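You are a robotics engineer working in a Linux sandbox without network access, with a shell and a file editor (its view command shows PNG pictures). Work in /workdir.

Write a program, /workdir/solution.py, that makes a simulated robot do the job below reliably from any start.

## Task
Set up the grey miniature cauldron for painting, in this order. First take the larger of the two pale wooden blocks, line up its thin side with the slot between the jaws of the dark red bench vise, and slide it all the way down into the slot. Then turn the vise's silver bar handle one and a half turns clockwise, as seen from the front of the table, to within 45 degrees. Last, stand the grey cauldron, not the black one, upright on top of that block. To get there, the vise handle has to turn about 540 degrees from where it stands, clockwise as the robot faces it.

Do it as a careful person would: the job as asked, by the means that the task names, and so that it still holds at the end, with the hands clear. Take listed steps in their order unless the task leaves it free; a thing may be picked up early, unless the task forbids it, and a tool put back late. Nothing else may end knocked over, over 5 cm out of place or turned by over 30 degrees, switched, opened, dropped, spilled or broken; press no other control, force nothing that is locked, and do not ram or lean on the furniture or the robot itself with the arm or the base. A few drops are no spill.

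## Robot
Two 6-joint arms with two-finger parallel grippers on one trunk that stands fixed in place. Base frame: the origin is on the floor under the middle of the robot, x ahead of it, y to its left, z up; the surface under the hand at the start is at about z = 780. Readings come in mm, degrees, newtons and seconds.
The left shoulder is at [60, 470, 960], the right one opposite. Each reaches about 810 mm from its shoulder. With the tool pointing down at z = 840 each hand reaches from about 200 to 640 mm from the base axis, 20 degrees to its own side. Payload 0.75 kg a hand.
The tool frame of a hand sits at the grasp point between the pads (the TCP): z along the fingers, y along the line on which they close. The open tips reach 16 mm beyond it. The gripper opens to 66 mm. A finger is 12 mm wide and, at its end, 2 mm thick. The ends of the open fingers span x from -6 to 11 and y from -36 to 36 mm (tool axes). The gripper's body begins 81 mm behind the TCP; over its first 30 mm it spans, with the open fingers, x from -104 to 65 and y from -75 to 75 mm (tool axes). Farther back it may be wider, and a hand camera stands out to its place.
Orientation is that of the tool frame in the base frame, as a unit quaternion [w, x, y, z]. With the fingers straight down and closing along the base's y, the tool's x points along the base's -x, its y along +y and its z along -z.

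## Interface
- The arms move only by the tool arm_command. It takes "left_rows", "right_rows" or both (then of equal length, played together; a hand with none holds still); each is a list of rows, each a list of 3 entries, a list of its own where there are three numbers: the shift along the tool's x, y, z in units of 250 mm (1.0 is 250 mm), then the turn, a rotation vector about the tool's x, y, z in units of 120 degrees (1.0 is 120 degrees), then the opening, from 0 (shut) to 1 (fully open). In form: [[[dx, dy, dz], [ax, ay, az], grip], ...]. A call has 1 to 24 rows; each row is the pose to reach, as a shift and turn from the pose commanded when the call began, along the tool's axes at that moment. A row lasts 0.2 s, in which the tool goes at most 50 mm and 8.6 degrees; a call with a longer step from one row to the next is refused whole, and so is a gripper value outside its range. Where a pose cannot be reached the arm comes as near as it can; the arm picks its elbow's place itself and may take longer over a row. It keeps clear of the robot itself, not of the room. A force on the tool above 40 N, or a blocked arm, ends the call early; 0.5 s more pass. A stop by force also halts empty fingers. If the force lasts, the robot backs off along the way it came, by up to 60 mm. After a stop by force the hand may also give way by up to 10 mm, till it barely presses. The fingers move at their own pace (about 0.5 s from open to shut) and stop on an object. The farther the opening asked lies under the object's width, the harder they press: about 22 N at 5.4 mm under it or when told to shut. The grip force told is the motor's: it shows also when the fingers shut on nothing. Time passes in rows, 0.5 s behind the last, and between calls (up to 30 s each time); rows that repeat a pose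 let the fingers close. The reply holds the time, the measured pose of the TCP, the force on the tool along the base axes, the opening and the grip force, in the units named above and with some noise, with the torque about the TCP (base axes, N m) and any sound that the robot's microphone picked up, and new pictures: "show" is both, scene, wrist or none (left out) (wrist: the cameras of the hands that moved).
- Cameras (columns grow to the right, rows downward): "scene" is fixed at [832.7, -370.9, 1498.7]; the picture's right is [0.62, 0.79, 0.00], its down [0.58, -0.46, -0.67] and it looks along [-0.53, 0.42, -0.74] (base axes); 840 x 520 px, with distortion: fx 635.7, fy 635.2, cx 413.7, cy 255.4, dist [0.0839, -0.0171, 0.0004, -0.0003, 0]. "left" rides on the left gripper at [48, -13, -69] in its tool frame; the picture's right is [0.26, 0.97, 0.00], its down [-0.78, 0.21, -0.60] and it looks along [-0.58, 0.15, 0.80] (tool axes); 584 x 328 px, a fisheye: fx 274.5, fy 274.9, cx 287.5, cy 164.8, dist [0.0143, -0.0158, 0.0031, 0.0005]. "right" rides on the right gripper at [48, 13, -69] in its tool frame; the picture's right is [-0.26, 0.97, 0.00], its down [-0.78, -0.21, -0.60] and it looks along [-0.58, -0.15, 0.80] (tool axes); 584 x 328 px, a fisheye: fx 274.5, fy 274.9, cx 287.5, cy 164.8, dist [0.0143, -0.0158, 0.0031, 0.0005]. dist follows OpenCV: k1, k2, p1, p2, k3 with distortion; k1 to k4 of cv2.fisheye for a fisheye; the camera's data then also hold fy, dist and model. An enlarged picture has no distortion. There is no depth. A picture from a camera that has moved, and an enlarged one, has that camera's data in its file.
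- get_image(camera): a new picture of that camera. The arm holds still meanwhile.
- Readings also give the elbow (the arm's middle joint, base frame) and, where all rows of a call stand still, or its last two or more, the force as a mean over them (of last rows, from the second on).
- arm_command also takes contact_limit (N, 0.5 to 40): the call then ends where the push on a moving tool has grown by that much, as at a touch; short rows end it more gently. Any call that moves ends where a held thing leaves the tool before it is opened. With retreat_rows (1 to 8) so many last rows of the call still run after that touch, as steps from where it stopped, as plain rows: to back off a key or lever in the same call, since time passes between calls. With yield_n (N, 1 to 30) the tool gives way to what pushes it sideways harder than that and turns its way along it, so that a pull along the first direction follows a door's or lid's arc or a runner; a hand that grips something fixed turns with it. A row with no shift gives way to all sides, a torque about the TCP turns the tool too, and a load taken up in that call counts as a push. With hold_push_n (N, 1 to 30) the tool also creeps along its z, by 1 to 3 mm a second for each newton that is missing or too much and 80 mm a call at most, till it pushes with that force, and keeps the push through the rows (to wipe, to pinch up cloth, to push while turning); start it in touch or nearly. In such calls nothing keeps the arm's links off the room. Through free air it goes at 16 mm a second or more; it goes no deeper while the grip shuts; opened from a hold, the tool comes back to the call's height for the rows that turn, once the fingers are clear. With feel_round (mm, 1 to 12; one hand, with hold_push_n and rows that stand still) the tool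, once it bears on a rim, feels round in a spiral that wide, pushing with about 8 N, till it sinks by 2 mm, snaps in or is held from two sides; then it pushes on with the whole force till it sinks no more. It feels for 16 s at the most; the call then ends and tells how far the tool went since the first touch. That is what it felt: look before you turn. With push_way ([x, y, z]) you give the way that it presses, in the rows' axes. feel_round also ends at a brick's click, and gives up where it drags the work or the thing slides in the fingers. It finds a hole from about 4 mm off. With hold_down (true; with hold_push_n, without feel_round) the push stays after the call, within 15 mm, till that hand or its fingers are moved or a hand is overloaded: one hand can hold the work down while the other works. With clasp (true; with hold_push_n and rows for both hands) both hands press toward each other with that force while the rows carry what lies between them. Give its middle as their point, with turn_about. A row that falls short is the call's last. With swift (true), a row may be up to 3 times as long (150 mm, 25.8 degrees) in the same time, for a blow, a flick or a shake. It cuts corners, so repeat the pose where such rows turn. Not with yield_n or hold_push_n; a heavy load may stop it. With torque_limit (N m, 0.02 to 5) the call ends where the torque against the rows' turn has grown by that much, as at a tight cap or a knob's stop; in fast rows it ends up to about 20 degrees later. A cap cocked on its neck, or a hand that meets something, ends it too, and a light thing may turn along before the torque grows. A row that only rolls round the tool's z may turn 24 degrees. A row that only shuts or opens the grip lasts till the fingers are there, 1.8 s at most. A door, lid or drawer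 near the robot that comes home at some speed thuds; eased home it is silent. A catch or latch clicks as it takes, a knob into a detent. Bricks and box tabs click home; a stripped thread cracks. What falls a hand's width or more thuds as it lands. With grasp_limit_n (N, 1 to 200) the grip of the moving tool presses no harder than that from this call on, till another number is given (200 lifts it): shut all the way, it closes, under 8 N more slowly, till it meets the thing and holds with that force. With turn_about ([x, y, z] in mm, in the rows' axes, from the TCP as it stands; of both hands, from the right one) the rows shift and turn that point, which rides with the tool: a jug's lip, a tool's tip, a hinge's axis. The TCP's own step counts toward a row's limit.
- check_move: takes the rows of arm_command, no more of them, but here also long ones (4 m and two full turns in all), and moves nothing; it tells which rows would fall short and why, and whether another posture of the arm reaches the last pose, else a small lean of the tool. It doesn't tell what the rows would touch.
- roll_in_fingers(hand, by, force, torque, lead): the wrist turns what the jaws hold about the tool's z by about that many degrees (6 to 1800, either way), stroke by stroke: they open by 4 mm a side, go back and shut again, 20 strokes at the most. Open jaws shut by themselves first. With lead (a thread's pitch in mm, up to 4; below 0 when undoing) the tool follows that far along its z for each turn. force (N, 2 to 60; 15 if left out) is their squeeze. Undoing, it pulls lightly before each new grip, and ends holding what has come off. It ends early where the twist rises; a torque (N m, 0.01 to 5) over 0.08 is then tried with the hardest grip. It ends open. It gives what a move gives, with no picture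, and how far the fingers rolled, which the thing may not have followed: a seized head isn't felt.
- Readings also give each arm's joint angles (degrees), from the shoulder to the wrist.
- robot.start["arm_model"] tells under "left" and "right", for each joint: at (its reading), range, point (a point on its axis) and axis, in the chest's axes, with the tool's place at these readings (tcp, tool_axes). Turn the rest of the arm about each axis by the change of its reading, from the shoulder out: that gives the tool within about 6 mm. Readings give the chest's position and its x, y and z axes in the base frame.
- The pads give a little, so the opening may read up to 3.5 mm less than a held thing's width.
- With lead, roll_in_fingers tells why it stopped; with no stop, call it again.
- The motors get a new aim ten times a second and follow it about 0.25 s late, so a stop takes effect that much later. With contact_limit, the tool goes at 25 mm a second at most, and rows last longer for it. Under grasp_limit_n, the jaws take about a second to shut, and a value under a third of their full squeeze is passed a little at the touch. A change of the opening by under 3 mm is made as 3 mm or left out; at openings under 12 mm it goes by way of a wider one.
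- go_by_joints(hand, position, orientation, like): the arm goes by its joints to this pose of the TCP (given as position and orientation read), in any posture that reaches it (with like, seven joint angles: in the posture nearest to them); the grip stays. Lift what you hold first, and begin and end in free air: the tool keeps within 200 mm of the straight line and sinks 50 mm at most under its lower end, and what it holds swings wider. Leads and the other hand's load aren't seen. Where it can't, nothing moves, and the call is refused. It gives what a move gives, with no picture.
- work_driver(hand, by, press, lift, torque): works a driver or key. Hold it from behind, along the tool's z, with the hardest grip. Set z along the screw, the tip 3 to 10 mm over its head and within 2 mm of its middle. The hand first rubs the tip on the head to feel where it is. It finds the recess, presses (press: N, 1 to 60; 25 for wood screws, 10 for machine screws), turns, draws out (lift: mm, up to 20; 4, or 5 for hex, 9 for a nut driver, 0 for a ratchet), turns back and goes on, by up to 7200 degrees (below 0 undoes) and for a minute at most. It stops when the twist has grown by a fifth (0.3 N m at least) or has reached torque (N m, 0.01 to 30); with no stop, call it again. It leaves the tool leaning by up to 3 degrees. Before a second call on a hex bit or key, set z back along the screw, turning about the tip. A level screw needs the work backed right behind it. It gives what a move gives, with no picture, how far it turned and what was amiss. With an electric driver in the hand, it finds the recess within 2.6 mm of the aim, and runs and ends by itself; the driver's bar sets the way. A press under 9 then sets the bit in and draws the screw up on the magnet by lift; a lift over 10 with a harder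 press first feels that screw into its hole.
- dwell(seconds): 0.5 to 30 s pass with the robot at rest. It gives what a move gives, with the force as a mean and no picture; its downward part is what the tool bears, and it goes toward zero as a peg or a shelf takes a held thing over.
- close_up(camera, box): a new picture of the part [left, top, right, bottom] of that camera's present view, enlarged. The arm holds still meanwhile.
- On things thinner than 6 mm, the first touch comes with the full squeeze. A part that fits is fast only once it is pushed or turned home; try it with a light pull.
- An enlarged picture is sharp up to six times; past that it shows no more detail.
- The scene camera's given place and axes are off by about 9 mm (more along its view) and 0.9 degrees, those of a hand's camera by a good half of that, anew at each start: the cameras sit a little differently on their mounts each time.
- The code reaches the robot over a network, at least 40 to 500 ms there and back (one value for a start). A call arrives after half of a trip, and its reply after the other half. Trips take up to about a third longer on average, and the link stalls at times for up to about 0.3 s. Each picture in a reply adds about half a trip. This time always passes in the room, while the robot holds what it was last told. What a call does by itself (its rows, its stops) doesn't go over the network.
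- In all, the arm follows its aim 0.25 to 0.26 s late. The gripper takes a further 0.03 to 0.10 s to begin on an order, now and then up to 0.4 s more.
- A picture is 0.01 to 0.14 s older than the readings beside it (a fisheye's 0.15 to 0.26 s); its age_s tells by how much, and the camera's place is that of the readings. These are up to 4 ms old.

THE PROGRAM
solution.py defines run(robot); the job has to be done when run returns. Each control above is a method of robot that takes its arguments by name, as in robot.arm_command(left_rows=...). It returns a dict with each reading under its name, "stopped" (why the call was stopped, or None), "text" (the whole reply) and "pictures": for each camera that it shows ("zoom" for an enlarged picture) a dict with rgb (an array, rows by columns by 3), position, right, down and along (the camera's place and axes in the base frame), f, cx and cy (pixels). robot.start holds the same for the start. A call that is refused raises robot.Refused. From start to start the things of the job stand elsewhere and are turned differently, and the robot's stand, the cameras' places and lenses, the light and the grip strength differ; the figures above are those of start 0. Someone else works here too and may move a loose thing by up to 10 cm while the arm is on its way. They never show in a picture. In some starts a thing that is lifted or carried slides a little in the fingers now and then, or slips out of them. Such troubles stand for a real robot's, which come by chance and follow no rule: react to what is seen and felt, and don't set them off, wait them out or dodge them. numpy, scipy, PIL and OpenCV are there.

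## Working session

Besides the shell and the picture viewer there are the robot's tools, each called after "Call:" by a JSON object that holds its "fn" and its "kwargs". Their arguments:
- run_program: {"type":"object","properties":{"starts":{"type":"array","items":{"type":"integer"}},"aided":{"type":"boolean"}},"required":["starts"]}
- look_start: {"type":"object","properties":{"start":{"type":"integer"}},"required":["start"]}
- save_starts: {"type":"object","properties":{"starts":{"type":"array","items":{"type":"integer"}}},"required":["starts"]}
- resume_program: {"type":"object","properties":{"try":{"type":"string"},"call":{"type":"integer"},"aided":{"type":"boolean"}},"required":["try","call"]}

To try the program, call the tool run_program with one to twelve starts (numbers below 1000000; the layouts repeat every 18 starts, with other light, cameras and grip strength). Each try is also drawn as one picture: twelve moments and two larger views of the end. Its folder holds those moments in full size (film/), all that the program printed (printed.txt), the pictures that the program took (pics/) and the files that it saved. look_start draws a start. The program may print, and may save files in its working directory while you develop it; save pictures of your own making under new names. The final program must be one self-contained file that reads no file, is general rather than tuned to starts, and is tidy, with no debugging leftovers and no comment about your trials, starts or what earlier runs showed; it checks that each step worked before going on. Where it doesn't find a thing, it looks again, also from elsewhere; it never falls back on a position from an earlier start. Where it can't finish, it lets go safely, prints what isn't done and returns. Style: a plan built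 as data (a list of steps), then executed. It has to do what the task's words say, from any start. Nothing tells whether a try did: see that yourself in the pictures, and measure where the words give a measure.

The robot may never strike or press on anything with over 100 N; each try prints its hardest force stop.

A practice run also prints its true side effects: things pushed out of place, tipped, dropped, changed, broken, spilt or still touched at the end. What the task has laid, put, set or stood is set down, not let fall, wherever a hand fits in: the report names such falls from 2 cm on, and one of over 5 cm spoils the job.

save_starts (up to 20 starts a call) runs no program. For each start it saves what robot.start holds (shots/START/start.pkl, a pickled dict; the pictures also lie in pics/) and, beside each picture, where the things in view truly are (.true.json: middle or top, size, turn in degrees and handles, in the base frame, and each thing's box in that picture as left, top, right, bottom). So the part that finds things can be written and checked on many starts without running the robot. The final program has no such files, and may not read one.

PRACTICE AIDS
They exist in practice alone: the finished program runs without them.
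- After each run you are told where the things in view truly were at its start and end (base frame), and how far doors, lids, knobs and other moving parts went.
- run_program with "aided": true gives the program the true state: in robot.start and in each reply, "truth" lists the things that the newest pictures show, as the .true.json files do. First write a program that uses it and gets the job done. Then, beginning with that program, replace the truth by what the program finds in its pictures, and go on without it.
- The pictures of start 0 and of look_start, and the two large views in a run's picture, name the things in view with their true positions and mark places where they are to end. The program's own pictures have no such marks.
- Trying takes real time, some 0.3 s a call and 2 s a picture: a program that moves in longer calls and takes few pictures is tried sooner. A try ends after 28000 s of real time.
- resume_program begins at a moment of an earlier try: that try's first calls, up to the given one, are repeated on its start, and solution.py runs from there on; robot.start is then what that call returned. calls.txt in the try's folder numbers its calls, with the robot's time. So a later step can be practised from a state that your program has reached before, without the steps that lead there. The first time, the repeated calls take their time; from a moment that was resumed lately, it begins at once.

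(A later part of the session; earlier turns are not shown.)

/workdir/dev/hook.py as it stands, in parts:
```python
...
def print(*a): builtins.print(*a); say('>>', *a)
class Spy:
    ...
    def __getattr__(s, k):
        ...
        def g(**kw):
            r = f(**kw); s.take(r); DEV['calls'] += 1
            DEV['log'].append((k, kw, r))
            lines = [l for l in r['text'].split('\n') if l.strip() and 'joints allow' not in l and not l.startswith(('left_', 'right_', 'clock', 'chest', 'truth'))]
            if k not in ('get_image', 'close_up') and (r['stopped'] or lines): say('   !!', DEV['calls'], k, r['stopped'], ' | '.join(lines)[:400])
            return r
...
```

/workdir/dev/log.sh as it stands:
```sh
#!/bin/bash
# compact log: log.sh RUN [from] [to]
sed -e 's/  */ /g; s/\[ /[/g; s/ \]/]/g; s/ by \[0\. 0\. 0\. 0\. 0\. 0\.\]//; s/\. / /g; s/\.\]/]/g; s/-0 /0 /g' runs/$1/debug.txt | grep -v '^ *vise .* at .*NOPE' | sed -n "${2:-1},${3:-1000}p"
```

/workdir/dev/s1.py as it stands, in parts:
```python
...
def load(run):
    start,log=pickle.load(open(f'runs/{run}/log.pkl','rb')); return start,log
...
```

Call:
{"fn": "run_program", "kwargs": {"starts": [0,1,2,3], "aided": true}}

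```text
start 0: the program ran to its end; ended at 527 s after 291 calls; force stops 0; side effects: none; picture: runs/012_start0/film.png
truly, at the start (base frame, mm): wooden block middle [410.0, -50.0, 800.0], turned -90.0 degrees; vise jaws top [631.0, -80.0, 810.0], turned -90.0 degrees; vise handle middle [531.0, -80.0, 824.0], turned to 0.0 degrees (shut -1440.0, open 3720.0); miniature cauldron middle [410.0, -170.0, 804.0], turned -90.0 degrees; grey cauldron bail middle [428.0, -170.0, 813.0], turned to -115.0 degrees (shut -115.0, open 115.0); blank card tag middle [525.0, -265.0, 780.0], turned -87.0 degrees; rubber stamp middle [600.0, -250.0, 818.0], turned -85.0 degrees; craft stick middle [559.0, -198.0, 781.0], turned 2.0 degrees; craft stick middle [555.0, -182.0, 781.0], turned 1.0 degrees; craft stick middle [559.0, -166.0, 781.0], turned -1.0 degrees; craft stick middle [555.0, -150.0, 781.0], turned -2.0 degrees; ink pad middle [595.0, -410.0, 788.0], turned -90.0 degrees; vise jaw middle [605.0, -80.0, 824.0], slid to 0.0 (shut 31.0, open -12.0); wooden disc middle [538.0, 180.0, 785.0], turned -90.0 degrees; sanding disc middle [736.0, -280.0, 860.0], turned to 0.0 degrees (shut 0.0, open 360.0); short dowel middle [600.0, 112.0, 784.0], turned 2.0 degrees
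truly, at the end (base frame, mm): wooden block middle [632.0, -79.0, 830.0], turned -90.0 degrees; vise jaws top [631.0, -80.0, 810.0], turned -90.0 degrees; vise handle middle [536.0, -80.0, 824.0], turned to 546.0 degrees (shut -1440.0, open 3720.0); miniature cauldron middle [659.0, 166.0, 808.0], turned 24.0 degrees; blank card tag middle [525.0, -265.0, 780.0], turned -87.0 degrees; wooden disc middle [538.0, 180.0, 785.0], turned -90.0 degrees; craft stick middle [559.0, -198.0, 781.0], turned 2.0 degrees; craft stick middle [555.0, -182.0, 781.0], turned 1.0 degrees; rubber stamp middle [600.0, -250.0, 818.0], turned -85.0 degrees; ink pad middle [595.0, -410.0, 788.0], turned -90.0 degrees; craft stick middle [559.0, -166.0, 781.0], turned -1.0 degrees; craft stick middle [555.0, -150.0, 781.0], turned -2.0 degrees; short dowel middle [600.0, 127.0, 784.0], turned -5.0 degrees; grey cauldron bail middle [653.0, 185.0, 812.0], turned to -115.0 degrees (shut -115.0, open 115.0); wooden cube middle [615.0, 515.0, 795.0], turned -105.0 degrees; short dowel middle [607.0, 94.0, 784.0], turned -1.0 degrees
truly, parts that move: vise handle turns from -1440 (shut) to 3720 (open) degrees: 0 at the start, 0 to 546 on the way, 546 at the end; grey cauldron bail turns from -115 (shut) to 115 (open) degrees: -115 at the start, -115 to -114.4 on the way, -115 at the end; vise jaw slides from 31 (shut) to -12 (open) mm: 0 at the start, 0 to 4.6 on the way, 4.6 at the end; sanding disc turns from 0 (shut) to 360 (open) degrees: 0 at the start, 0 to 0 on the way, 0 at the end; turntable plate turns from 0 (shut) to 360 (open) degrees: -0 at the start, -0 to -0 on the way, -0 at the end; right outlet switch turns from -12 (shut) to 12 (open) degrees: 12 at the start, 12 to 12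 on the way, 12 at the end
Setback in "stand the grey cauldron on the block": the check after it has failed.
Setback in "stand the grey cauldron on the block": the cauldron is not to be seen.
Setback in "stand the grey cauldron on the block": the cauldron is not to be seen.
Setback in "stand the grey cauldron on the block": the cauldron is not to be seen.
Setback in "stand the grey cauldron on the block": the cauldron is not to be seen.
Setback in "stand the grey cauldron on the block": the cauldron is not to be seen.
Setback in "stand the grey cauldron on the block": the cauldron is not to be seen.
Setback in "stand the grey cauldron on the block": the cauldron is not to be seen.
Not done: stand the grey cauldron on the block; take the hands clear.
END 527.4 calls 291 cpu 129.9

start 1: the program ran to its end; ended at 491 s after 247 calls; force stops 3, the hardest at 49 N; side effects: none; picture: runs/012_start1/film.png
truly, at the start (base frame, mm): wooden block middle [410.0, 150.0, 800.0], turned -90.0 degrees; vise jaws top [631.0, 120.0, 810.0], turned -90.0 degrees; vise handle middle [531.0, 120.0, 824.0], turned to 0.0 degrees (shut -1440.0, open 3720.0); miniature cauldron middle [410.0, 30.0, 804.0], turned -90.0 degrees; grey cauldron bail middle [428.0, 30.0, 813.0], turned to -115.0 degrees (shut -115.0, open 115.0); vise jaw middle [605.0, 120.0, 824.0], slid to 0.0 (shut 31.0, open -12.0); wooden disc middle [538.0, 380.0, 785.0], turned -90.0 degrees; short dowel middle [606.0, 292.0, 784.0], turned -1.0 degrees; short dowel middle [600.0, 312.0, 784.0], turned 2.0 degrees; short dowel middle [612.0, 272.0, 784.0], turned -4.0 degrees; craft stick middle [555.0, 50.0, 781.0], turned -2.0 degrees; blank card tag middle [525.0, -65.0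, 780.0], turned -87.0 degrees; craft stick middle [559.0, 34.0, 781.0], turned -1.0 degrees; craft stick middle [555.0, 18.0, 781.0], turned 1.0 degrees; craft stick middle [559.0, 2.0, 781.0], turned 2.0 degrees; rubber stamp middle [600.0, -50.0, 818.0], turned -85.0 degrees
truly, at the end (base frame, mm): wooden block middle [633.0, 121.0, 830.0], turned -89.0 degrees; vise jaws top [631.0, 120.0, 810.0], turned -90.0 degrees; vise handle middle [536.0, 120.0, 824.0], turned to 555.7 degrees (shut -1440.0, open 3720.0); miniature cauldron middle [625.0, 118.0, 871.0], turned -25.0 degrees; craft stick middle [555.0, 18.0, 781.0], turned 1.0 degrees; craft stick middle [555.0, 50.0, 781.0], turned -2.0 degrees; craft stick middle [559.0, 34.0, 781.0], turned -1.0 degrees; craft stick middle [559.0, 2.0, 781.0], turned 2.0 degrees; blank card tag middle [525.0, -65.0, 780.0], turned -87.0 degrees; rubber stamp middle [600.0, -50.0, 818.0], turned -85.0 degrees; grey cauldron bail middle [628.0, 133.0, 882.0], turned to -115.0 degrees (shut -115.0, open 115.0); vise jaw middle [610.0, 120.0, 824.0], slid to 4.6 (shut 31.0, open -12.0); right outlet switch middle [590.0, -335.0, 824.0], turned to 12.0 degrees (shut -12.0, open 12.0); ink pad middle [595.0, -210.0, 788.0], turned -90.0 degrees; sanding disc middle [736.0, -80.0, 860.0], turned to 0.0 degrees (shut 0.0, open 360.0); short dowel middle [612.0, 272.0, 784.0], turned -4.0 degrees
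truly, parts that move: vise handle turns from -1440 (shut) to 3720 (open) degrees: 0 at the start, 0 to 555.7 on the way, 555.7 at the end; grey cauldron bail turns from -115 (shut) to 115 (open) degrees: -115 at the start, -115 to -115 on the way, -115 at the end; vise jaw slides from 31 (shut) to -12 (open) mm: 0 at the start, 0 to 4.6 on the way, 4.6 at the end; sanding disc turns from 0 (shut) to 360 (open) degrees: 0 at the start, 0 to 0 on the way, 0 at the end; turntable plate turns from 0 (shut) to 360 (open) degrees: -0 at the start, -0 to -0 on the way, -0 at the end; sander switch turns from -12 (shut) to 12 (open) degrees: -12 at the start, -12 to -12 on the way, -12 at the end; right outlet switch turns from -12 (shut) to 12 (open) degrees: 12 at the start, 12 to 12 on the way, 12 at the end
Setback in "stand the grey cauldron on the block": the check after it has failed.
Setback in "slide the block down into the slot": the block is not to be seen.
Setback in "slide the block down into the slot": the block is not to be seen.
Setback in "slide the block down into the slot": the block is not to be seen.
Setback in "slide the block down into the slot": there is no room to take hold of the block.
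Setback in "slide the block down into the slot": there is no room to take hold of the block.
Setback in "slide the block down into the slot": there is no room to take hold of the block.
Setback in "slide the block down into the slot": there is no room to take hold of the block.
Not done: slide the block down into the slot; turn the handle one and a half turns clockwise; stand the grey cauldron on the block; take the hands clear.
END 491.0 calls 247 cpu 176.5

start 2: the program ran to its end; ended at 710 s after 353 calls; force stops 3, the hardest at 54 N; side effects: none; picture: runs/012_start2/film.png
truly, at the start (base frame, mm): wooden block middle [410.0, 150.0, 800.0], turned -90.0 degrees; vise jaws top [631.0, 120.0, 810.0], turned -90.0 degrees; vise handle middle [531.0, 120.0, 824.0], turned to 0.0 degrees (shut -1440.0, open 3720.0); miniature cauldron middle [410.0, 30.0, 804.0], turned -90.0 degrees; grey cauldron bail middle [428.0, 30.0, 813.0], turned to -115.0 degrees (shut -115.0, open 115.0); wooden disc middle [538.0, 380.0, 785.0], turned -90.0 degrees; vise jaw middle [605.0, 120.0, 824.0], slid to 0.0 (shut 31.0, open -12.0); short dowel middle [600.0, 312.0, 784.0], turned 2.0 degrees; short dowel middle [606.0, 292.0, 784.0], turned -1.0 degrees; short dowel middle [612.0, 272.0, 784.0], turned -4.0 degrees; craft stick middle [555.0, 50.0, 781.0], turned -2.0 degrees; craft stick middle [559.0, 34.0, 781.0], turned -1.0 degrees; blank card tag middle [525.0, -65.0, 780.0], turned -87.0 degrees; craft stick middle [555.0, 18.0, 781.0], turned 1.0 degrees; craft stick middle [559.0, 2.0, 781.0], turned 2.0 degrees; rubber stamp middle [600.0, -50.0, 818.0], turned -85.0 degrees
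truly, at the end (base frame, mm): wooden block middle [632.0, 120.0, 830.0], turned -90.0 degrees; vise jaws top [631.0, 120.0, 810.0], turned -90.0 degrees; vise handle middle [536.0, 120.0, 824.0], turned to 527.8 degrees (shut -1440.0, open 3720.0); miniature cauldron middle [618.0, 120.0, 871.0], turned -27.0 degrees; right outlet switch middle [590.0, -335.0, 824.0], turned to 12.0 degrees (shut -12.0, open 12.0); wooden disc middle [538.0, 380.0, 785.0], turned -90.0 degrees; ink pad middle [595.0, -210.0, 788.0], turned -90.0 degrees; short dowel middle [600.0, 312.0, 784.0], turned 2.0 degrees; short dowel middle [606.0, 292.0, 784.0], turned -1.0 degrees; short dowel middle [612.0, 272.0, 784.0], turned -4.0 degrees; grey cauldron bail middle [621.0, 137.0, 881.0], turned to -115.0 degrees (shut -115.0, open 115.0); blank card tag middle [525.0, -65.0, 780.0], turned -87.0 degrees; vise jaw middle [609.0, 120.0, 824.0], slid to 4.4 (shut 31.0, open -12.0); craft stick middle [555.0, 50.0, 781.0], turned -2.0 degrees; rubber stamp middle [600.0, -50.0, 818.0], turned -85.0 degrees; craft stick middle [559.0, 34.0, 781.0], turned -1.0 degrees
truly, parts that move: vise handle turns from -1440 (shut) to 3720 (open) degrees: 0 at the start, 0 to 533.7 on the way, 527.8 at the end; grey cauldron bail turns from -115 (shut) to 115 (open) degrees: -115 at the start, -115 to -115 on the way, -115 at the end; vise jaw slides from 31 (shut) to -12 (open) mm: 0 at the start, 0 to 4.4 on the way, 4.4 at the end; right outlet switch turns from -12 (shut) to 12 (open) degrees: 12 at the start, 12 to 12 on the way, 12 at the end; sanding disc turns from 0 (shut) to 360 (open) degrees: 0 at the start, 0 to 0 on the way, 0 at the end; turntable plate turns from 0 (shut) to 360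 (open) degrees: -0 at the start, -0 to -0 on the way, -0 at the end; sander switch turns from -12 (shut) to 12 (open) degrees: -12 at the start, -12 to -12 on the way, -12 at the end
Setback in "stand the grey cauldron on the block": the check after it has failed.
Setback in "slide the block down into the slot": the block is not to be seen.
Setback in "slide the block down into the slot": the block is not to be seen.
Setback in "slide the block down into the slot": there is no room to take hold of the block.
Setback in "slide the block down into the slot": there is no room to take hold of the block.
Setback in "slide the block down into the slot": the block is not to be seen.
Setback in "slide the block down into the slot": there is no room to take hold of the block.
Setback in "slide the block down into the slot": the block is not to be seen.
Not done: slide the block down into the slot; turn the handle one and a half turns clockwise; stand the grey cauldron on the block; take the hands clear.
END 710.2 calls 353 cpu 249.9

start 3: the program ran to its end; ended at 746 s after 325 calls; force stops 0; side effects: none; picture: runs/012_start3/film.png
truly, at the start (base frame, mm): wooden block middle [410.0, -50.0, 800.0], turned -90.0 degrees; vise jaws top [631.0, -80.0, 810.0], turned -90.0 degrees; vise handle middle [531.0, -80.0, 824.0], turned to 0.0 degrees (shut -1440.0, open 3720.0); miniature cauldron middle [410.0, -170.0, 804.0], turned -90.0 degrees; grey cauldron bail middle [428.0, -170.0, 813.0], turned to -115.0 degrees (shut -115.0, open 115.0); wooden disc middle [538.0, 180.0, 785.0], turned -90.0 degrees; blank card tag middle [525.0, -265.0, 780.0], turned -87.0 degrees; craft stick middle [555.0, -182.0, 781.0], turned 1.0 degrees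; craft stick middle [559.0, -198.0, 781.0], turned 2.0 degrees; craft stick middle [555.0, -150.0, 781.0], turned -2.0 degrees; craft stick middle [559.0, -166.0, 781.0], turned -1.0 degrees; rubber stamp middle [600.0, -250.0, 818.0], turned -85.0 degrees; short dowel middle [600.0, 112.0, 784.0], turned 2.0 degrees; short dowel middle [606.0, 92.0, 784.0], turned -1.0 degrees; short dowel middle [612.0, 72.0, 784.0], turned -4.0 degrees; vise jaw middle [605.0, -80.0, 824.0], slid to 0.0 (shut 31.0, open -12.0)
truly, at the end (base frame, mm): wooden block middle [632.0, -80.0, 830.0], turned -90.0 degrees; vise jaws top [631.0, -80.0, 810.0], turned -90.0 degrees; vise handle middle [536.0, -80.0, 824.0], turned to 552.6 degrees (shut -1440.0, open 3720.0); miniature cauldron middle [624.0, -78.0, 871.0], turned -152.0 degrees; rubber stamp middle [600.0, -250.0, 818.0], turned -85.0 degrees; blank card tag middle [525.0, -265.0, 780.0], turned -87.0 degrees; craft stick middle [559.0, -198.0, 781.0], turned 2.0 degrees; craft stick middle [555.0, -182.0, 781.0], turned 1.0 degrees; craft stick middle [559.0, -166.0, 781.0], turned -1.0 degrees; craft stick middle [555.0, -150.0, 781.0], turned -2.0 degrees; grey cauldron bail middle [629.0, -93.0, 882.0], turned to -115.0 degrees (shut -115.0, open 115.0); vise jaw middle [610.0, -80.0, 824.0], slid to 4.6 (shut 31.0, open -12.0); sanding disc middle [736.0, -280.0, 860.0], turned to 0.0 degrees (shut 0.0, open 360.0); ink pad middle [595.0, -410.0, 788.0], turned -90.0 degrees; turntable plate middle [820.0, -80.0, 811.0], turned to -0.0 degrees (shut 0.0, open 360.0); painting turntable middle [820.0, -80.0, 793.0], turned -90.0 degrees
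truly, parts that move: vise handle turns from -1440 (shut) to 3720 (open) degrees: 0 at the start, 0 to 552.6 on the way, 552.6 at the end; grey cauldron bail turns from -115 (shut) to 115 (open) degrees: -115 at the start, -115 to -115 on the way, -115 at the end; vise jaw slides from 31 (shut) to -12 (open) mm: 0 at the start, 0 to 4.6 on the way, 4.6 at the end; turntable plate turns from 0 (shut) to 360 (open) degrees: -0 at the start, -0 to -0 on the way, -0 at the end; sanding disc turns from 0 (shut) to 360 (open) degrees: 0 at the start, 0 to 0 on the way, 0 at the end; right outlet switch turns from -12 (shut) to 12 (open) degrees: 12 at the start, 12 to 12 on the way, 12 at the end
Setback in "stand the grey cauldron on the block": the check after it has failed.
Setback in "stand the grey cauldron on the block": the cauldron is not to be seen.
Setback in "stand the grey cauldron on the block": the cauldron is not to be seen.
Setback in "slide the block down into the slot": the block is not to be seen.
Setback in "slide the block down into the slot": the block is not to be seen.
Setback in "slide the block down into the slot": the block is no longer where it was.
Setback in "slide the block down into the slot": the block is no longer where it was.
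Setback in "slide the block down into the slot": the block is no longer where it was.
Not done: slide the block down into the slot; turn the handle one and a half turns clockwise; stand the grey cauldron on the block; take the hands clear.
END 745.8 calls 325 cpu 219.9
```

```bash
cd /workdir; for r in 0 1 2 3; do echo "--- $r"; dev/log.sh 012_start$r | awk '/== lay cauldron/{f=1} f{print} /end is_placed/{if(f)exit}' | grep -v '^ *vise\|^ *block\|None$' | cut -c1-135 | grep -v '^ pic' | head -42; done
```

```text
--- 0
== lay cauldron call 99
 move l 14 to [558.2 72 917.5] off [-0.6 0.3 -4.8] q [32 40 68 32 41 -50] F [-19.8, 12.3, 0.3] gap 65.9 
 move r 12 to [627.5 -85.1 925.8] off [-0.7 -2.1 -2.6] q [38 46 54 -22 40 24] F [-20.6, -16.5, -1.6] gap 47.8 
 cauldron 0.54 by [-0.3 -0.1 -0.1 0 0.3 0.3] at [-3.2 -5.2 114.9] [-0.4 0.6 59.5] true [-5 -3 116] yaw 62.0 tilt 0
 cauldron 0.33 by [-0.5 0.5 0.7 0 -0.1 -0.1] at [-4.6 -3 115.4] [0 0.5 59.5] true [-4 -3 116] yaw 62.0 tilt 0
 cauldron 0.34 by [-0.1 0 0 -0.1 0 -0.4] at [-4.6 -3.1 115.4] [0 0.4 62.1] true [-4 -3 116] yaw 62.0 tilt 0
== lower cauldron call 103
 move r 3 to [629.3 -86.9 915.7] off [0.2 -0.2 -0.9] q [38 48 54 -25 40 29] F [-19.6, -16.2, -0.8] gap 47.8 
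 cauldron 0.57 by [0 -0.1 -0.1 0 0.2 0] at [-1.9 -2.8 106.8] [0.2 0.2 59.5] true [-2 -3 107] yaw 59.0 tilt 1
 cauldron 0.37 by [0 0 0.3 0 -0.1 0] at [-1.9 -2.8 107] [0.2 0.1 59.5] true [-2 -3 107] yaw 59.0 tilt 1
 move r 2 to [629.4 -87 907.7] off [0.3 -0.1 0.1] q [39 48 54 -26 39 30] F [3.8, 2.7, 5.2] gap 47.8 
 cauldron 0.54 by [0.1 0.1 0 0 0 0.1] at [-1.6 -3 99.7] [0 0.2 59.4] true [-2 -3 100] yaw 59.0 tilt 1
 cauldron 0.39 by [-0.1 0 -0.1 0 -0.1 0] at [-1.6 -3.1 99.5] [0 0.1 59.4] true [-2 -3 100] yaw 59.0 tilt 1
 move r 2 to [629.5 -87 900.9] off [0.8 -0.6 0.6] q [38 49 55 -26 38 31] F [2.2, 3.6, 5.6] gap 47.8 
 cauldron 0.54 by [-0.1 0 0 0 0.1 0.1] at [-1.2 -3.4 93] [0.1 0 59.7] true [-1 -3 94] yaw 60.0 tilt 1
 cauldron 0.36 by [0 -0.1 0.1 0 -0.1 -0.1] at [-1 -3.3 93.2] [0.1 -0.2 59.7] true [-1 -3 94] yaw 60.0 tilt 1
== end lower True [0.5 -0.6 -0.2 0.1 -0.2 0.1]
== release cauldron call 112
 ## TRUE cauldron moved [630 -83 874] -> [600 121 813] yaw 26.0 tilt 79 call 112
 grip r 61.8 -> 61.8 0.0 F [4.8, 5.0, 4.4]
 ## TRUE cauldron moved [600 121 813] -> [659 166 808] yaw 114.0 tilt 29 call 113
 move r 6 to [596.5 -100 934.5] off [-0.1 0.3 -1.8] q [40 39 67 -29 36 35] F [16.7, 13.6, -2.5] gap 61.8 
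== end release None 
== end lay None 
 cauldron 0.06 at [-1 -3.3 93.2] [0.1 -0.2 59.7] true [28 246 28] yaw 114.0 tilt 29
 cauldron 0.16 at [-1 -3.3 93.2] [0.1 -0.2 59.7] true [28 246 28] yaw 114.0 tilt 29
>> Setback in "stand the grey cauldron on the block": the check after it has failed.
== let_go call 117
 grip r 66.0 -> 65.9 0.0 F [15.9, 12.1, -2.6]
 move r 5 to [565.6 -109.9 964.6] off [0.3 -0.4 0.1] q [41 30 75 -30 37 36] F [16.3, 12.6, -2.1] gap 65.9 
== end let_go None 
 move r 6 to [468.8 -84.2 862.2] off [-0.1 -1.2 1.4] q [55 36 87 -53 46 84] F [2.2, 0.8, 4.3] gap 65.9 
 handle 0.65 by [-0.2 0 0 0 0 -0] at [-118.5 0 44] [6 0 -0] true 546.0
 move r 4 to [529 -63.1 906.4] off [-0.5 0.6 -1.5] q [51 43 62 -39 56 62] F [-14.6, -17.7, -0.7] gap 65.9 
 cauldron 0.07 at [-1 -3.3 93.2] [0.1 -0.2 59.7] true [28 246 28] yaw 114.0 tilt 29
 cauldron 0.10 at [-1 -3.3 93.2] [0.1 -0.2 59.7] true [28 246 28] yaw 114.0 tilt 29
== find cauldron call 128
 move l 14 to [349.3 302.1 1009.2] off [0.1 -0.7 1.7] q [31 -7 108 -1 74 30] F [12.4, -8.8, 2.2] gap 65.9 
 move r 2 to [488.8 -60 898.7] off [0.2 1.1 -1.3] q [55 39 72 -43 54 71] F [12.8, 17.8, -3.1] gap 65.9 
 move r 7 to [336 -78.5 958.3] off [-0.3 0.4 3.5] q [59 23 78 -10 76 56] F [10.2, 14.8, -0.8] gap 65.9 
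 move r 5 to [300.1 32.1 933.5] off [0.6 -0.8 -2] q [73 39 59 -26 78 73] F [-3.5, -12.8, -1.2] gap 65.9 
 move r 9 to [335.2 -188.1 958.4] off [-0.3 0.6 4.5] q [50 6 102 -10 67 48] F [9.1, 11.6, 0.0] gap 65.9 
--- 1
== lay cauldron call 106
 !! 107 arm_command None stops so far: 3, the hardest at 49 N
 move r 15 to [557.2 -32.9 914] off [-2 0.4 -10.1] q [36 46 56 27 46 -43] F [-22.5, -14.3, -0.7] gap 66.0 
 !! 108 arm_command None stops so far: 3, the hardest at 49 N
 move l 11 to [632.1 122.7 933.4] off [0 -1.2 -2] q [29 40 66 17 29 -22] F [-19.4, 10.8, -0.7] gap 47.7 
 cauldron 0.64 by [-0.1 -0.1 0 0 0.3 -0] at [0.2 -4.4 115.2] [-0.9 1.3 60.4] true [0 -5 116] yaw 63.0 tilt 1
 cauldron 0.52 by [0.3 -0.1 -0.2 -0.1 0.2 0.3] at [0.5 -5.2 115.6] [-1.2 1.4 60.6] true [0 -5 116] yaw 63.0 tilt 1
 cauldron 0.53 by [0.1 0 0 0 0.1 0.2] at [0.6 -5.1 115.5] [-1.3 1.4 60.8] true [0 -5 116] yaw 63.0 tilt 1
== lower cauldron call 110
 !! 111 arm_command None stops so far: 3, the hardest at 49 N
 move l 3 to [631.8 123.3 923] off [-0.5 -1 -0.8] q [29 40 67 16 28 -23] F [3.4, -0.8, 5.3] gap 47.7 
 cauldron 0.64 by [0.1 0.2 0 0.1 0 -0] at [0 -3.6 106.4] [-0.3 0.7 60.2] true [0 -4 107] yaw 62.0 tilt 0
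 cauldron 0.47 by [0 0.3 -0.2 -0.1 -0.1 0.4] at [-0.3 -3.6 106.3] [-0.3 0.6 60.6] true [-1 -4 107] yaw 62.0 tilt 0
 !! 114 arm_command None stops so far: 3, the hardest at 49 N
 move l 2 to [632.3 123.4 915.3] off [-0.1 -0.7 0.6] q [29 41 67 18 27 -25] F [1.9, -1.5, 5.7] gap 47.7 
 cauldron 0.61 by [0 0 0 0.1 0 0.1] at [0.2 -3.4 99.8] [-0.3 0.6 60.2] true [0 -3 100] yaw 62.0 tilt 0
 cauldron 0.48 by [0.1 -0.1 -0.2 0 -0.1 0.1] at [0.3 -3.4 99.8] [-0.2 0.4 60.2] true [0 -3 100] yaw 62.0 tilt 0
 !! 117 arm_command None stops so far: 3, the hardest at 49 N
 move l 2 to [632.3 123.8 908.4] off [-0.1 -1.1 0.9] q [29 41 68 18 26 -25] F [3.6, -2.8, 6.7] gap 47.7 
 cauldron 0.59 by [-0.1 0 0.2 -0.1 0.1 0] at [0.3 -3.5 93] [-0.4 0.3 60.3] true [0 -3 94] yaw 62.0 tilt 0
 cauldron 0.44 by [0.1 0.1 0.1 0 0 0.1] at [0.4 -3.4 93.1] [-0.4 0.3 60.4] true [0 -3 94] yaw 62.0 tilt 0
== end lower True [0.4 -1.7 -0.1 -0.3 -0.1 0.3]
== release cauldron call 119
 ## TRUE cauldron moved [631 117 874] -> [625 117 871] yaw 66.0 tilt 18 call 119
 !! 120 arm_command None stops so far: 3, the hardest at 49 N
 grip l 61.7 -> 61.7 0.1 F [-10.2, 4.3, -1.6]
 !! 121 arm_command None stops so far: 3, the hardest at 49 N
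 move l 6 to [604.2 145.3 943.8] off [-0.5 0.9 0.3] q [28 32 78 20 26 -28] F [18.3, -10.1, -3.3] gap 61.7 
== end release None 
== end lay None 
 !! 122 arm_command None stops so far: 3, the hardest at 49 N
 move l 8 to [549.5 99.1 975.4] off [3 3.5 4.8] q [42 42 44 -17 74 44] F [-19.8, 18.7, -5.9] gap 65.7 
 !! 123 arm_command None stops so far: 3, the hardest at 49 N
 move l 1 to [549.5 99.1 975.4] off [1.9 2.1 3] q [42 42 44 -16 74 43] F [2.2, -1.2, 3.8] gap 65.7 
 !! 124 arm_command None stops so far: 3, the hardest at 49 N
 move r 1 to [557.5 -33 914.3] off [1.8 -1.7 -7.7] q [35 47 55 28 47 -44] F [9.9, 7.1, -2.7] gap 66.0 
 cauldron 0.24 at [0.4 -3.4 93.1] [-0.4 0.3 60.4] true [-6 -2 91] yaw 65.0 tilt 18
 cauldron 0.22 at [0.4 -3.4 93.1] [-0.4 0.3 60.4] true [-6 -2 91] yaw 65.0 tilt 18
>> Setback in "stand the grey cauldron on the block": the check after it has failed.
== let_go call 127
 !! 128 arm_command None stops so far: 3, the hardest at 49 N
 grip l 66.0 -> 65.7 0.0 F [-1.1, -0.2, 2.7]
--- 2
== lay cauldron call 124
 !! 125 arm_command None stops so far: 3, the hardest at 54 N
 move r 15 to [558.4 -34.4 915.5] off [1.8 -0.3 -0.8] q [35 46 56 28 46 -42] F [-20.4, -12.7, -0.8] gap 66.1 
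 !! 126 arm_command None stops so far: 3, the hardest at 54 N
 move l 20 to [632.8 126.6 932.2] off [-0.1 -1.5 0.9] q [29 40 66 17 30 -21] F [1.2, -1.4, 6.1] gap 47.5 
 cauldron 0.59 by [0.2 0 -0.1 -0.1 -0.4 -0.2] at [1.6 0.8 118.7] [-1.6 -1.4 -119.5] true [1 0 120] yaw 64.0 tilt 2
 cauldron 0.40 by [-0.1 -0.6 0.2 0 0 0.2] at [1.2 0.3 119.1] [-1.6 -1.5 -119.4] true [1 0 119] yaw 64.0 tilt 2
 cauldron 0.48 by [0.1 0 -0.1 0 0 0.4] at [1.2 0.3 119.1] [-1.3 1.4 64] true [1 0 119] yaw 64.0 tilt 2
== lower cauldron call 128
 !! 129 arm_command None stops so far: 3, the hardest at 54 N
 move l 4 to [629.5 120.5 922.1] off [1.4 0.9 0.6] q [29 41 66 19 30 -26] F [-2.7, 1.0, 3.2] gap 47.5 
 cauldron 0.59 by [-0.1 -0.2 0.1 -0.1 0.1 -0.2] at [-0.3 -2.8 108.5] [-0.6 0.4 60.8] true [-1 -3 109] yaw 61.0 tilt 1
 cauldron 0.48 by [0.1 0.3 0 0 -0.1 -0] at [-0.6 -2.8 108.7] [-0.6 0.4 60.8] true [-1 -3 109] yaw 61.0 tilt 1
 !! 132 arm_command None stops so far: 3, the hardest at 54 N
 move l 3 to [629.8 120.6 913.8] off [-2.2 -2.7 1] q [29 41 66 20 29 -28] F [3.7, -1.3, 6.1] gap 47.5 
 cauldron 0.59 by [0 0 -0.2 0 0 -0.1] at [-4 -6.4 100.8] [-0.1 0.4 59.7] true [-4 -6 101] yaw 60.0 tilt 0
 cauldron 0.48 by [0.1 0.2 -0.2 0.1 0 0.1] at [-4.2 -6.2 100.7] [0 0.4 59.7] true [-4 -6 101] yaw 60.0 tilt 0
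 !! 135 arm_command None stops so far: 3, the hardest at 54 N
 move l 3 to [630 120.6 907.1] off [-0.2 -0.8 0.5] q [29 42 67 21 28 -28] F [3.7, -1.0, 5.6] gap 47.5 
 cauldron 0.57 by [0 -0.1 0.1 -0.1 0 -0.1] at [-2 -4.2 93.7] [-0.2 0.2 59.8] true [-2 -4 94] yaw 60.0 tilt 0
 cauldron 0.47 by [0.1 0.1 -0.3 0.1 0 -0.2] at [-2 -4.2 93.7] [-0.2 0.1 59.5] true [-2 -4 94] yaw 60.0 tilt 0
== end lower True [1.1 -1.8 0.4 -0.1 -0.2 -0.7]
== release cauldron call 137
 ## TRUE cauldron moved [629 116 874] -> [618 120 871] yaw 63.0 tilt 27 call 137
 !! 138 arm_command None stops so far: 3, the hardest at 54 N
 grip l 61.5 -> 61.6 0.0 F [-7.2, 3.4, -1.0]
 !! 139 arm_command None stops so far: 3, the hardest at 54 N
 move l 6 to [602.9 143.8 942.2] off [-0.4 2 3.2] q [27 32 77 23 28 -31] F [20.3, -10.5, -2.7] gap 61.6 
== end release None 
== end lay None 
 !! 140 arm_command None stops so far: 3, the hardest at 54 N
 move l 8 to [548 98.2 975.1] off [0.9 5.4 2.6] q [43 41 47 -18 73 48] F [-20.6, 20.9, -6.7] gap 66.1 
 !! 141 arm_command None stops so far: 3, the hardest at 54 N
 move l 1 to [548 98.2 975.1] off [0.7 5.1 -2.2] q [42 43 45 -18 74 46] F [-21.1, 17.6, -7.3] gap 66.1 
 !! 142 arm_command None stops so far: 3, the hardest at 54 N
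 move l 1 to [548 98.2 975.1] off [-0.8 3.2 -4.3] q [42 43 44 -17 75 46] F [-16.1, 12.6, -2.9] gap 66.1 
 cauldron 0.21 at [-2 -4.2 93.7] [-0.2 0.1 59.5] true [-13 0 91] yaw 63.0 tilt 27
 cauldron 0.13 at [-2 -4.2 93.7] [-0.2 0.1 59.5] true [-13 0 91] yaw 63.0 tilt 27
>> Setback in "stand the grey cauldron on the block": the check after it has failed.
== let_go call 145
 !! 146 arm_command None stops so far: 3, the hardest at 54 N
 grip l 66.0 -> 66.1 0.0 F [-14.1, 11.5, -1.7]
--- 3
== lay cauldron call 101
 move l 14 to [554.1 66.6 906.1] off [-1.1 2.5 -8] q [33 42 64 26 46 -53] F [-14.3, 9.3, 2.4] gap 66.1 
 move r 14 to [631.4 -87 921.7] off [-1.5 0 -3.7] q [33 47 52 7 40 -12] F [-22.7, -16.1, -2.1] gap 47.9 
 cauldron 0.53 by [0 0.1 0.1 0.1 -0.1 -0.2] at [-0.7 -3.6 113.4] [0.7 0.9 119.4] true [-1 -3 116] yaw -63.0 tilt 0
 cauldron 0.30 by [0.1 1.2 0.7 0 -0.1 -0.2] at [-1.5 -2.9 115.6] [0.8 0.7 119.2] true [-1 -3 116] yaw -63.0 tilt 0
 cauldron 0.36 by [0 -0.1 0 0.1 0 -0.2] at [-1.5 -2.9 115.6] [-0.6 0.6 -66.9] true [-1 -3 116] yaw -63.0 tilt 0
== lower cauldron call 105
 move r 3 to [628.5 -80.2 909.6] off [-1 1.1 -1] q [32 49 51 16 40 -24] F [-25.3, -14.1, -0.5] gap 47.9 
 cauldron 0.53 by [0 0.2 0 0 0 0.5] at [-2.6 4.2 105.8] [0 0.5 -60] true [-2 4 106] yaw -57.0 tilt 1
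 cauldron 0.40 by [0.2 -0.3 0.4 0.1 0.1 -0.2] at [-2.6 3.7 106.1] [0.1 0.5 -60.2] true [-2 3 107] yaw -57.0 tilt 1
 move r 2 to [628.5 -79.7 901.3] off [0.3 -0.2 0.2] q [32 50 51 16 40 -25] F [-0.3, -0.5, 4.6] gap 47.9 
 cauldron 0.52 by [-0.1 0.1 -0.2 -0.2 0 0.3] at [-1.4 2.8 99] [-0.5 0 -59.8] true [-1 3 99] yaw -57.0 tilt 1
 cauldron 0.42 by [0.1 -0.2 -0.6 0.1 0.1 -0.1] at [-1.3 2.8 98.6] [-0.3 0.1 -59.9] true [-1 3 99] yaw -57.0 tilt 1
 move r 2 to [628.4 -79.6 894.9] off [1 -0.3 0.7] q [32 50 52 16 38 -25] F [4.4, 1.7, 6.2] gap 47.9 
 cauldron 0.50 by [0 0.1 0.1 -0.1 -0.1 0.1] at [-0.2 2.7 93.2] [-0.3 -0.1 -60] true [0 3 94] yaw -57.0 tilt 1
 cauldron 0.40 by [0 -0.1 -0.1 0.1 0.1 -0.1] at [-0.2 2.8 93.2] [-0.1 0 -60] true [0 3 94] yaw -57.0 tilt 1
== end lower False [1.4 -0.5 -0.2 -0.1 -0.2 0.4]
 move r 4 to [630.2 -80.5 919.7] off [-1.1 0.6 -9.5] q [32 50 50 14 42 -23] F [1.0, -0.2, -9.9] gap 47.9 
 move r 1 to [628.9 -80.1 919.7] off [-0.2 0.1 -7.7] q [32 49 50 14 42 -22] F [26.5, 15.6, -3.5] gap 47.9 
 move r 1 to [628.9 -80.1 919.7] off [-0.2 0.2 -1.9] q [32 49 50 14 42 -23] F [29.1, 18.5, -1.6] gap 47.9 
 cauldron 0.53 by [-0.3 0.1 0 -0.1 0 0.1] at [-1 3.1 114.9] [-0.1 0.4 -60.2] true [-1 3 116] yaw -57.0 tilt 1
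 cauldron 0.40 by [0 -0.8 0.4 0 -0.1 0] at [-1.2 2.8 115.7] [-0.1 0.2 -60.1] true [-1 3 116] yaw -57.0 tilt 1
 cauldron 0.41 by [0.1 -0.1 0 0 0 -0.3] at [-1.2 2.7 115.7] [-0.1 0.2 -60.4] true [-1 3 116] yaw -57.0 tilt 1
== lower cauldron call 119
 move r 3 to [629.1 -79.9 909] off [0.9 -0.6 4.5] q [32 49 51 15 41 -23] F [3.1, 2.5, 6.1] gap 47.9 
 cauldron 0.55 by [0.1 0.2 -0.3 -0.2 0 0.4] at [-0.1 2.2 111.5] [0 0.2 -60] true [0 2 111] yaw -57.0 tilt 1
 cauldron 0.40 by [0 -0.2 -0.7 0 0 -0.1] at [-0.4 2.2 110.8] [0 0.3 -60.2] true [0 2 111] yaw -57.0 tilt 1
 move r 3 to [629 -79.8 902] off [-0.2 0.3 0.8] q [32 49 52 15 39 -23] F [4.8, 2.1, 6.0] gap 47.9 
 cauldron 0.55 by [0 0.1 0.2 0.1 0 0.3] at [-1.3 3.3 100.2] [-0.1 0.2 -60.2] true [-1 3 101] yaw -58.0 tilt 1
 cauldron 0.42 by [0 -0.1 -0.6 0 0 -0.1] at [-1.2 3.3 99.8] [0 0.2 -60.3] true [-1 3 100] yaw -58.0 tilt 1
 move r 2 to [629 -79.8 895.2] off [-0.6 0.3 0.6] q [32 50 53 15 38 -24] F [5.4, 1.8, 5.8] gap 47.9 
 cauldron 0.51 by [0.2 0 0.3 0 -0.1 0] at [-1.6 3.3 93] [0 0.2 -60.2] true [-1 3 94] yaw -58.0 tilt 1
 cauldron 0.42 by [0 0 0 0.1 0.1 -0.2] at [-1.3 3.4 93.1] [0.2 0.1 -60.3] true [-1 4 94] yaw -58.0 tilt 1
== end lower True [-0.1 0.1 -0.2 0.2 -0.2 -0]
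== release cauldron call 128
 ## TRUE cauldron moved [630 -76 874] -> [624 -78 871] yaw -64.0 tilt 19 call 128
 grip r 61.9 -> 61.6 0.0 F [0.1, -0.1, 4.2]
 move r 6 to [602.7 -103.5 930.3] off [0 0.5 -0.2] q [31 39 66 18 35 -27] F [23.2, 13.9, -1.6] gap 61.6 
== end release None 
== end lay None 
 move r 8 to [530.8 -65.5 948.1] off [-1.4 0.7 -0.3] q [51 41 57 -36 62 62] F [-14.4, -18.7, -1.1] gap 65.7 
 move l 1 to [554.3 66.8 906.3] off [-0.5 0.5 -10.3] q [33 43 64 27 45 -53] F [17.0, -9.2, -6.3] gap 66.1 
```

```bash
cd /workdir; sed -i "s/if l.strip() and 'joints allow' not in l/if l.strip() and 'joints allow' not in l and 'stops so far' not in l/" dev/hook.py; sed -i "s/| grep -v '^ \*vise .\* at .\*NOPE'/| grep -v 'None stops so far: [0-9]*, the hardest at [0-9]* N\$'/" dev/log.sh; for r in 1 2; do echo "--- $r"; dev/log.sh 012_start$r | grep -v '^ *vise\|^ pic' | grep -B4 -A2 STOPPED | cut -c1-230 | head -50; done
```

```text
--- 1
== end read_bar True 66
== stroke call 58
 move l 3 to [474 153.1 848.4] off [-1.3 1 -0.3] q [52 31 108 -91 42 127] F [1.7, -2.5, 4.8] gap 0.0 
 !! 60 arm_command stopped in row 15 (left hand): the force on the tool passed its limit at 44 N (the readings are from after the stop); the commanded pose is now the measured one stops so far: 1, the hardest at 44 N | stopped in 
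 move l 21 to [506.3 97.7 832.5] off [-6.9 35.4 9] q [51 36 97 -80 42 113] F [1.3, -4.8, 0.6] gap 0.0 STOPPED
 move l 4 to [470.7 131.7 861.4] off [0.8 -0.5 11.5] q [54 30 102 -78 44 113] F [9.6, -11.9, -7.1] gap 0.0 
== end stroke 125.0 
--
== end read_bar True 218
== stroke call 70
 move l 3 to [475.4 151.8 836.1] off [1.2 0.7 1.3] q [52 33 107 -92 42 129] F [2.5, -1.3, 4.1] gap 0.0 
 !! 72 arm_command stopped in row 16 (left hand): the force on the tool passed its limit at 42 N (the readings are from after the stop); the commanded pose is now the measured one stops so far: 2, the hardest at 44 N | stopped in 
 move l 20 to [506.8 102.8 843.3] off [-5.1 31.9 -2.5] q [51 37 97 -81 41 114] F [-1.3, -2.7, 1.9] gap 0.0 STOPPED
 move l 4 to [472.9 133.3 860.4] off [0.8 -1.8 -1.7] q [54 32 101 -79 43 114] F [9.7, -11.0, -9.3] gap 0.0 
== end stroke 125.0 
--
== end read_bar True 414
== stroke call 80
 move l 3 to [477.3 153 843.6] off [1.1 -0.8 0.1] q [52 33 107 -92 42 128] F [1.2, -1.6, 5.2] gap 0.0 
 !! 82 arm_command stopped in row 15 (left hand): the force on the tool passed its limit at 49 N (the readings are from after the stop); the commanded pose is now the measured one stops so far: 3, the hardest at 49 N | stopped in 
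 move l 20 to [509.3 98.7 837.9] off [-7 35.1 3.5] q [51 37 96 -78 41 111] F [-2.9, -2.8, 4.9] gap 0.0 STOPPED
 move l 4 to [473.8 132 861.6] off [0 1 -0.2] q [54 32 100 -76 43 111] F [10.5, -10.3, -9.2] gap 0.0 
== end stroke 125.0 
--- 2
== end read_bar True 57
== stroke call 61
 move l 3 to [476.6 151.8 847.7] off [-0.4 -0.9 1] q [52 32 107 -92 43 129] F [2.6, -2.5, 5.0] gap 0.0 
 !! 63 arm_command stopped in row 16 (left hand): the force on the tool passed its limit at 44 N (the readings are from after the stop); the commanded pose is now the measured one stops so far: 1, the hardest at 44 N | stopped in 
 move l 21 to [508 98.8 837.9] off [-6.7 33.7 5.4] q [51 37 96 -78 43 112] F [-6.2, 3.5, 3.3] gap 0.0 STOPPED
 move l 4 to [472.9 130.7 863.6] off [2.4 -0.9 14.1] q [54 31 100 -78 45 113] F [11.7, -12.2, -8.8] gap 0.0 
== end stroke 125.0 
--
== stroke call 78
 move l 3 to [477.9 151.8 844.7] off [3.8 4.2 2.9] q [52 33 107 -93 43 130] F [2.2, -2.4, 4.9] gap 0.0 
 move l 1 to [477.9 151.8 844.7] off [0.5 1.3 -1] q [52 33 107 -93 43 129] F [0.5, 0.4, 4.3] gap 0.0 
 !! 81 arm_command stopped in row 15 (left hand): the force on the tool passed its limit at 50 N (the readings are from after the stop); the commanded pose is now the measured one stops so far: 2, the hardest at 50 N | stopped in 
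 move l 20 to [509.1 100.1 840.3] off [-6.3 32.2 3.3] q [51 37 96 -80 42 114] F [-7.6, 4.7, 7.0] gap 0.0 STOPPED
 move l 4 to [474.3 130.9 863.7] off [0.6 -0.9 -0.5] q [54 32 100 -78 44 114] F [10.9, -11.9, -8.4] gap 0.0 
== end stroke 125.0 
--
== end read_bar True 419
== stroke call 95
 move l 3 to [479.5 151.9 848.4] off [1.2 0.7 1.3] q [52 32 107 -93 43 129] F [1.7, -3.3, 5.6] gap 0.0 
 !! 97 arm_command stopped in row 15 (left hand): the force on the tool passed its limit at 54 N (the readings are from after the stop); the commanded pose is now the measured one stops so far: 3, the hardest at 54 N | stopped in 
 move l 20 to [510.9 99.2 838.9] off [-5.1 34.2 3] q [51 37 95 -80 42 113] F [-7.1, 2.6, 7.0] gap 0.0 STOPPED
 move l 4 to [477.2 131.7 861.9] off [-1.4 -0.5 -1.9] q [54 33 100 -79 44 114] F [11.2, -10.4, -8.7] gap 0.0 
== end stroke 120.90698269852129 
```

```bash
cd /workdir; for r in 0 1 2 3; do echo "--- $r"; dev/log.sh 012_start$r | awk '/lay cauldron/{exit} {print}' | grep -A5 '^== stroke' | grep -E 'move . (1[0-9]|2[0-9]) |end stroke' | cut -c1-130;  dev/log.sh 012_start$r | awk '/lay cauldron/{exit} {print}' | grep 'end read_bar' | cut -d' ' -f5 | tr '\n' ' '; done; python3 - <<'E'
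import pickle
s,log=pickle.load(open('runs/012_start1/log.pkl','rb'))
print(log[59][2]['text'][:1500])
E
```

```text
--- 0
 move r 14 to [512.6 -107.8 815.3] off [1.2 3.8 6.1] q [48 42 80 -44 42 72] F [-8.6, -8.9, 7.2] gap 0.0 
== end stroke 54.15046556135283 
 move r 21 to [513.1 -108.2 841.3] off [-2 4.5 2.9] q [50 39 84 -54 41 81] F [-11.9, -9.6, 4.7] gap 0.0 
== end stroke 125.0 
 move r 14 to [514.2 -107.6 815.4] off [1.3 4 5.2] q [48 43 80 -45 41 73] F [-9.9, -10.5, 6.5] gap 0.0 
== end stroke 49.31411294511156 
 move r 21 to [514.7 -108.4 840.7] off [-2.7 5.3 0.7] q [49 40 83 -53 41 80] F [-13.9, -11.3, 5.2] gap 0.0 
== end stroke 125.0 
 move r 15 to [515.7 -107.5 815.4] off [0.4 3.9 5.4] q [48 43 79 -44 42 71] F [-8.8, -8.5, 6.1] gap 0.0 
== end stroke 41.934061336895184 
 move r 20 to [516.2 -108.2 841.7] off [-2.7 2.6 2] q [49 40 84 -54 42 81] F [-9.7, -6.4, 4.2] gap 0.0 
== end stroke 122.24531240755255 
0 55 185 237 372 418 546 --- 1
 move l 16 to [506.2 99.4 812.4] off [-0.3 2.6 -2.5] q [48 42 82 -42 39 76] F [1.6, -0.7, 5.0] gap 0.0 
== end stroke 54.18164252707621 
 move l 21 to [506.3 97.7 832.5] off [-6.9 35.4 9] q [51 36 97 -80 42 113] F [1.3, -4.8, 0.6] gap 0.0 STOPPED
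== end stroke 125.0 
 move l 20 to [507.1 97.3 818.9] off [5.6 0.3 4.9] q [48 42 80 -41 40 75] F [-5.4, 7.6, 4.4] gap 0.0 
== end stroke 125.0 
 move l 20 to [506.8 102.8 843.3] off [-5.1 31.9 -2.5] q [51 37 97 -81 41 114] F [-1.3, -2.7, 1.9] gap 0.0 STOPPED
== end stroke 125.0 
 move l 20 to [509.1 96.9 819.5] off [1.7 3.5 2.6] q [47 42 80 -40 40 75] F [2.7, -0.8, 8.1] gap 0.0 
== end stroke 125.0 
 move l 20 to [509.3 98.7 837.9] off [-7 35.1 3.5] q [51 37 96 -78 41 111] F [-2.9, -2.8, 4.9] gap 0.0 STOPPED
== end stroke 125.0 
 move l 17 to [509.4 98.7 837.3] off [2 1.1 0.3] q [49 40 83 -51 39 85] F [-9.3, 13.0, 4.4] gap 0.0 
== end stroke 85.06182641727798 
0 66 96 218 276 414 455 556 --- 2
 move l 15 to [507.7 99.7 813.4] off [3.7 3.4 5.2] q [48 42 81 -43 40 78] F [4.1, -1.9, 7.5] gap 0.0 
== end stroke 54.11938745456035 
 move l 21 to [508 98.8 837.9] off [-6.7 33.7 5.4] q [51 37 96 -78 43 112] F [-6.2, 3.5, 3.3] gap 0.0 STOPPED
== end stroke 125.0 
 move l 20 to [508.9 97.8 820.1] off [4.3 1.3 5.2] q [48 42 80 -41 40 76] F [-1.3, 1.4, 11.5] gap 0.0 
== end stroke 125.0 
 move l 13 to [509.9 99.5 813.9] off [2.4 3 6.6] q [48 42 80 -41 40 77] F [-2.0, 1.0, 11.3] gap 0.0 
== end stroke 26.376110162791008 
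 move l 20 to [509.1 100.1 840.3] off [-6.3 32.2 3.3] q [51 37 96 -80 42 114] F [-7.6, 4.7, 7.0] gap 0.0 STOPPED
 move l 20 to [510.2 97.8 820.8] off [2.9 0.4 5.4] q [48 42 79 -41 41 76] F [-13.4, 16.5, 7.1] gap 0.0 
== end stroke 125.0 
 move l 13 to [511.5 99.3 814] off [2 0.6 -1] q [48 43 80 -42 40 77] F [1.4, -3.0, 5.9] gap 0.0 
== end stroke 19.81900835337845 
 move l 20 to [510.9 99.2 838.9] off [-5.1 34.2 3] q [51 37 95 -80 42 113] F [-7.1, 2.6, 7.0] gap 0.0 STOPPED
== end stroke 120.90698269852129 
 move l 17 to [511.1 99.3 838.7] off [3 0 3.6] q [49 39 83 -51 39 85] F [-12.3, 15.4, 4.5] gap 0.0 
== end stroke 84.12125707918864 
0 57 97 208 231 275 394 419 456 528 --- 3
 move r 14 to [516.4 -113.7 813.7] off [1.4 3.4 6.6] q [48 43 79 -44 43 76] F [-8.9, -8.5, 7.8] gap 0.0 
== end stroke 54.10317988485167 
 move r 21 to [517.6 -114.2 840] off [-2.5 3.3 1] q [49 40 83 -54 43 86] F [-13.3, -11.2, 5.5] gap 0.0 
== end stroke 125.0 
 move r 15 to [518.1 -113.6 813.6] off [1.2 3.7 6.4] q [48 43 79 -44 43 76] F [-7.7, -8.6, 7.5] gap 0.0 
== end stroke 43.581943983672744 
 move r 21 to [519.1 -114.1 840] off [-1.5 2.6 0.4] q [49 40 83 -54 42 86] F [-14.5, -14.0, 5.0] gap 0.0 
== end stroke 125.0 
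 move r 13 to [519.7 -113.6 813.6] off [1.9 4 6.5] q [47 43 78 -44 43 76] F [-8.5, -8.7, 7.1] gap 0.0 
== end stroke 39.69547849035823 
 move r 20 to [520.7 -113.9 840.6] off [-1.7 3.3 1] q [49 40 83 -55 42 86] F [-10.4, -8.7, 5.3] gap 0.0 
== end stroke 125.0 
0 55 190 235 374 414 552 clock: 93.3
left_position: [499.4, 133.1, 841.5]
left_orientation: [0.448, 0.0, 0.894, 0.027]
left_ft_force: [1.3, -4.8, 0.6]
left_wrist_torque: [0.19, -0.07, 0.28]
left_finger_gap: 0.0
left_finger_force: 22.4
left_joint angles: [51.1, 36.4, 0.0, 96.7, -79.8, 41.6, 113.0]
left_elbow: [201.9, 294.1, 1165.9]
right_position: [341.4, -313.1, 1013.4]
right_orientation: [0.037, 0.0, 0.999, 0.003]
right_ft_force: [0.9, 1.7, 2.7]
right_wrist_torque: [-0.23, 0.27, -0.03]
right_finger_gap: 66.0
right_finger_force: 0.0
right_joint angles: [30.3, -8.7, 0.0, 108.8, -1.9, 76.1, 30.7]
right_elbow: [72.3, -463.1, 1266.1]
left joints allow a turn about the tool's z of: [290.0, -60.0]
chest position: [-0.0, -0.2, 960.0]
chest axes: [[1.0, -0.0001, 0.0002], [0.0001, 1.0, -0.0001], [-0.0002, 0.0001, 1.0]]
stops so far: 1, the hardest at 44 N
stopped in row 15 (left hand): the force on the tool passed its limit at 44 N (the readings are from after the stop); the commanded pose is now the measured one
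```

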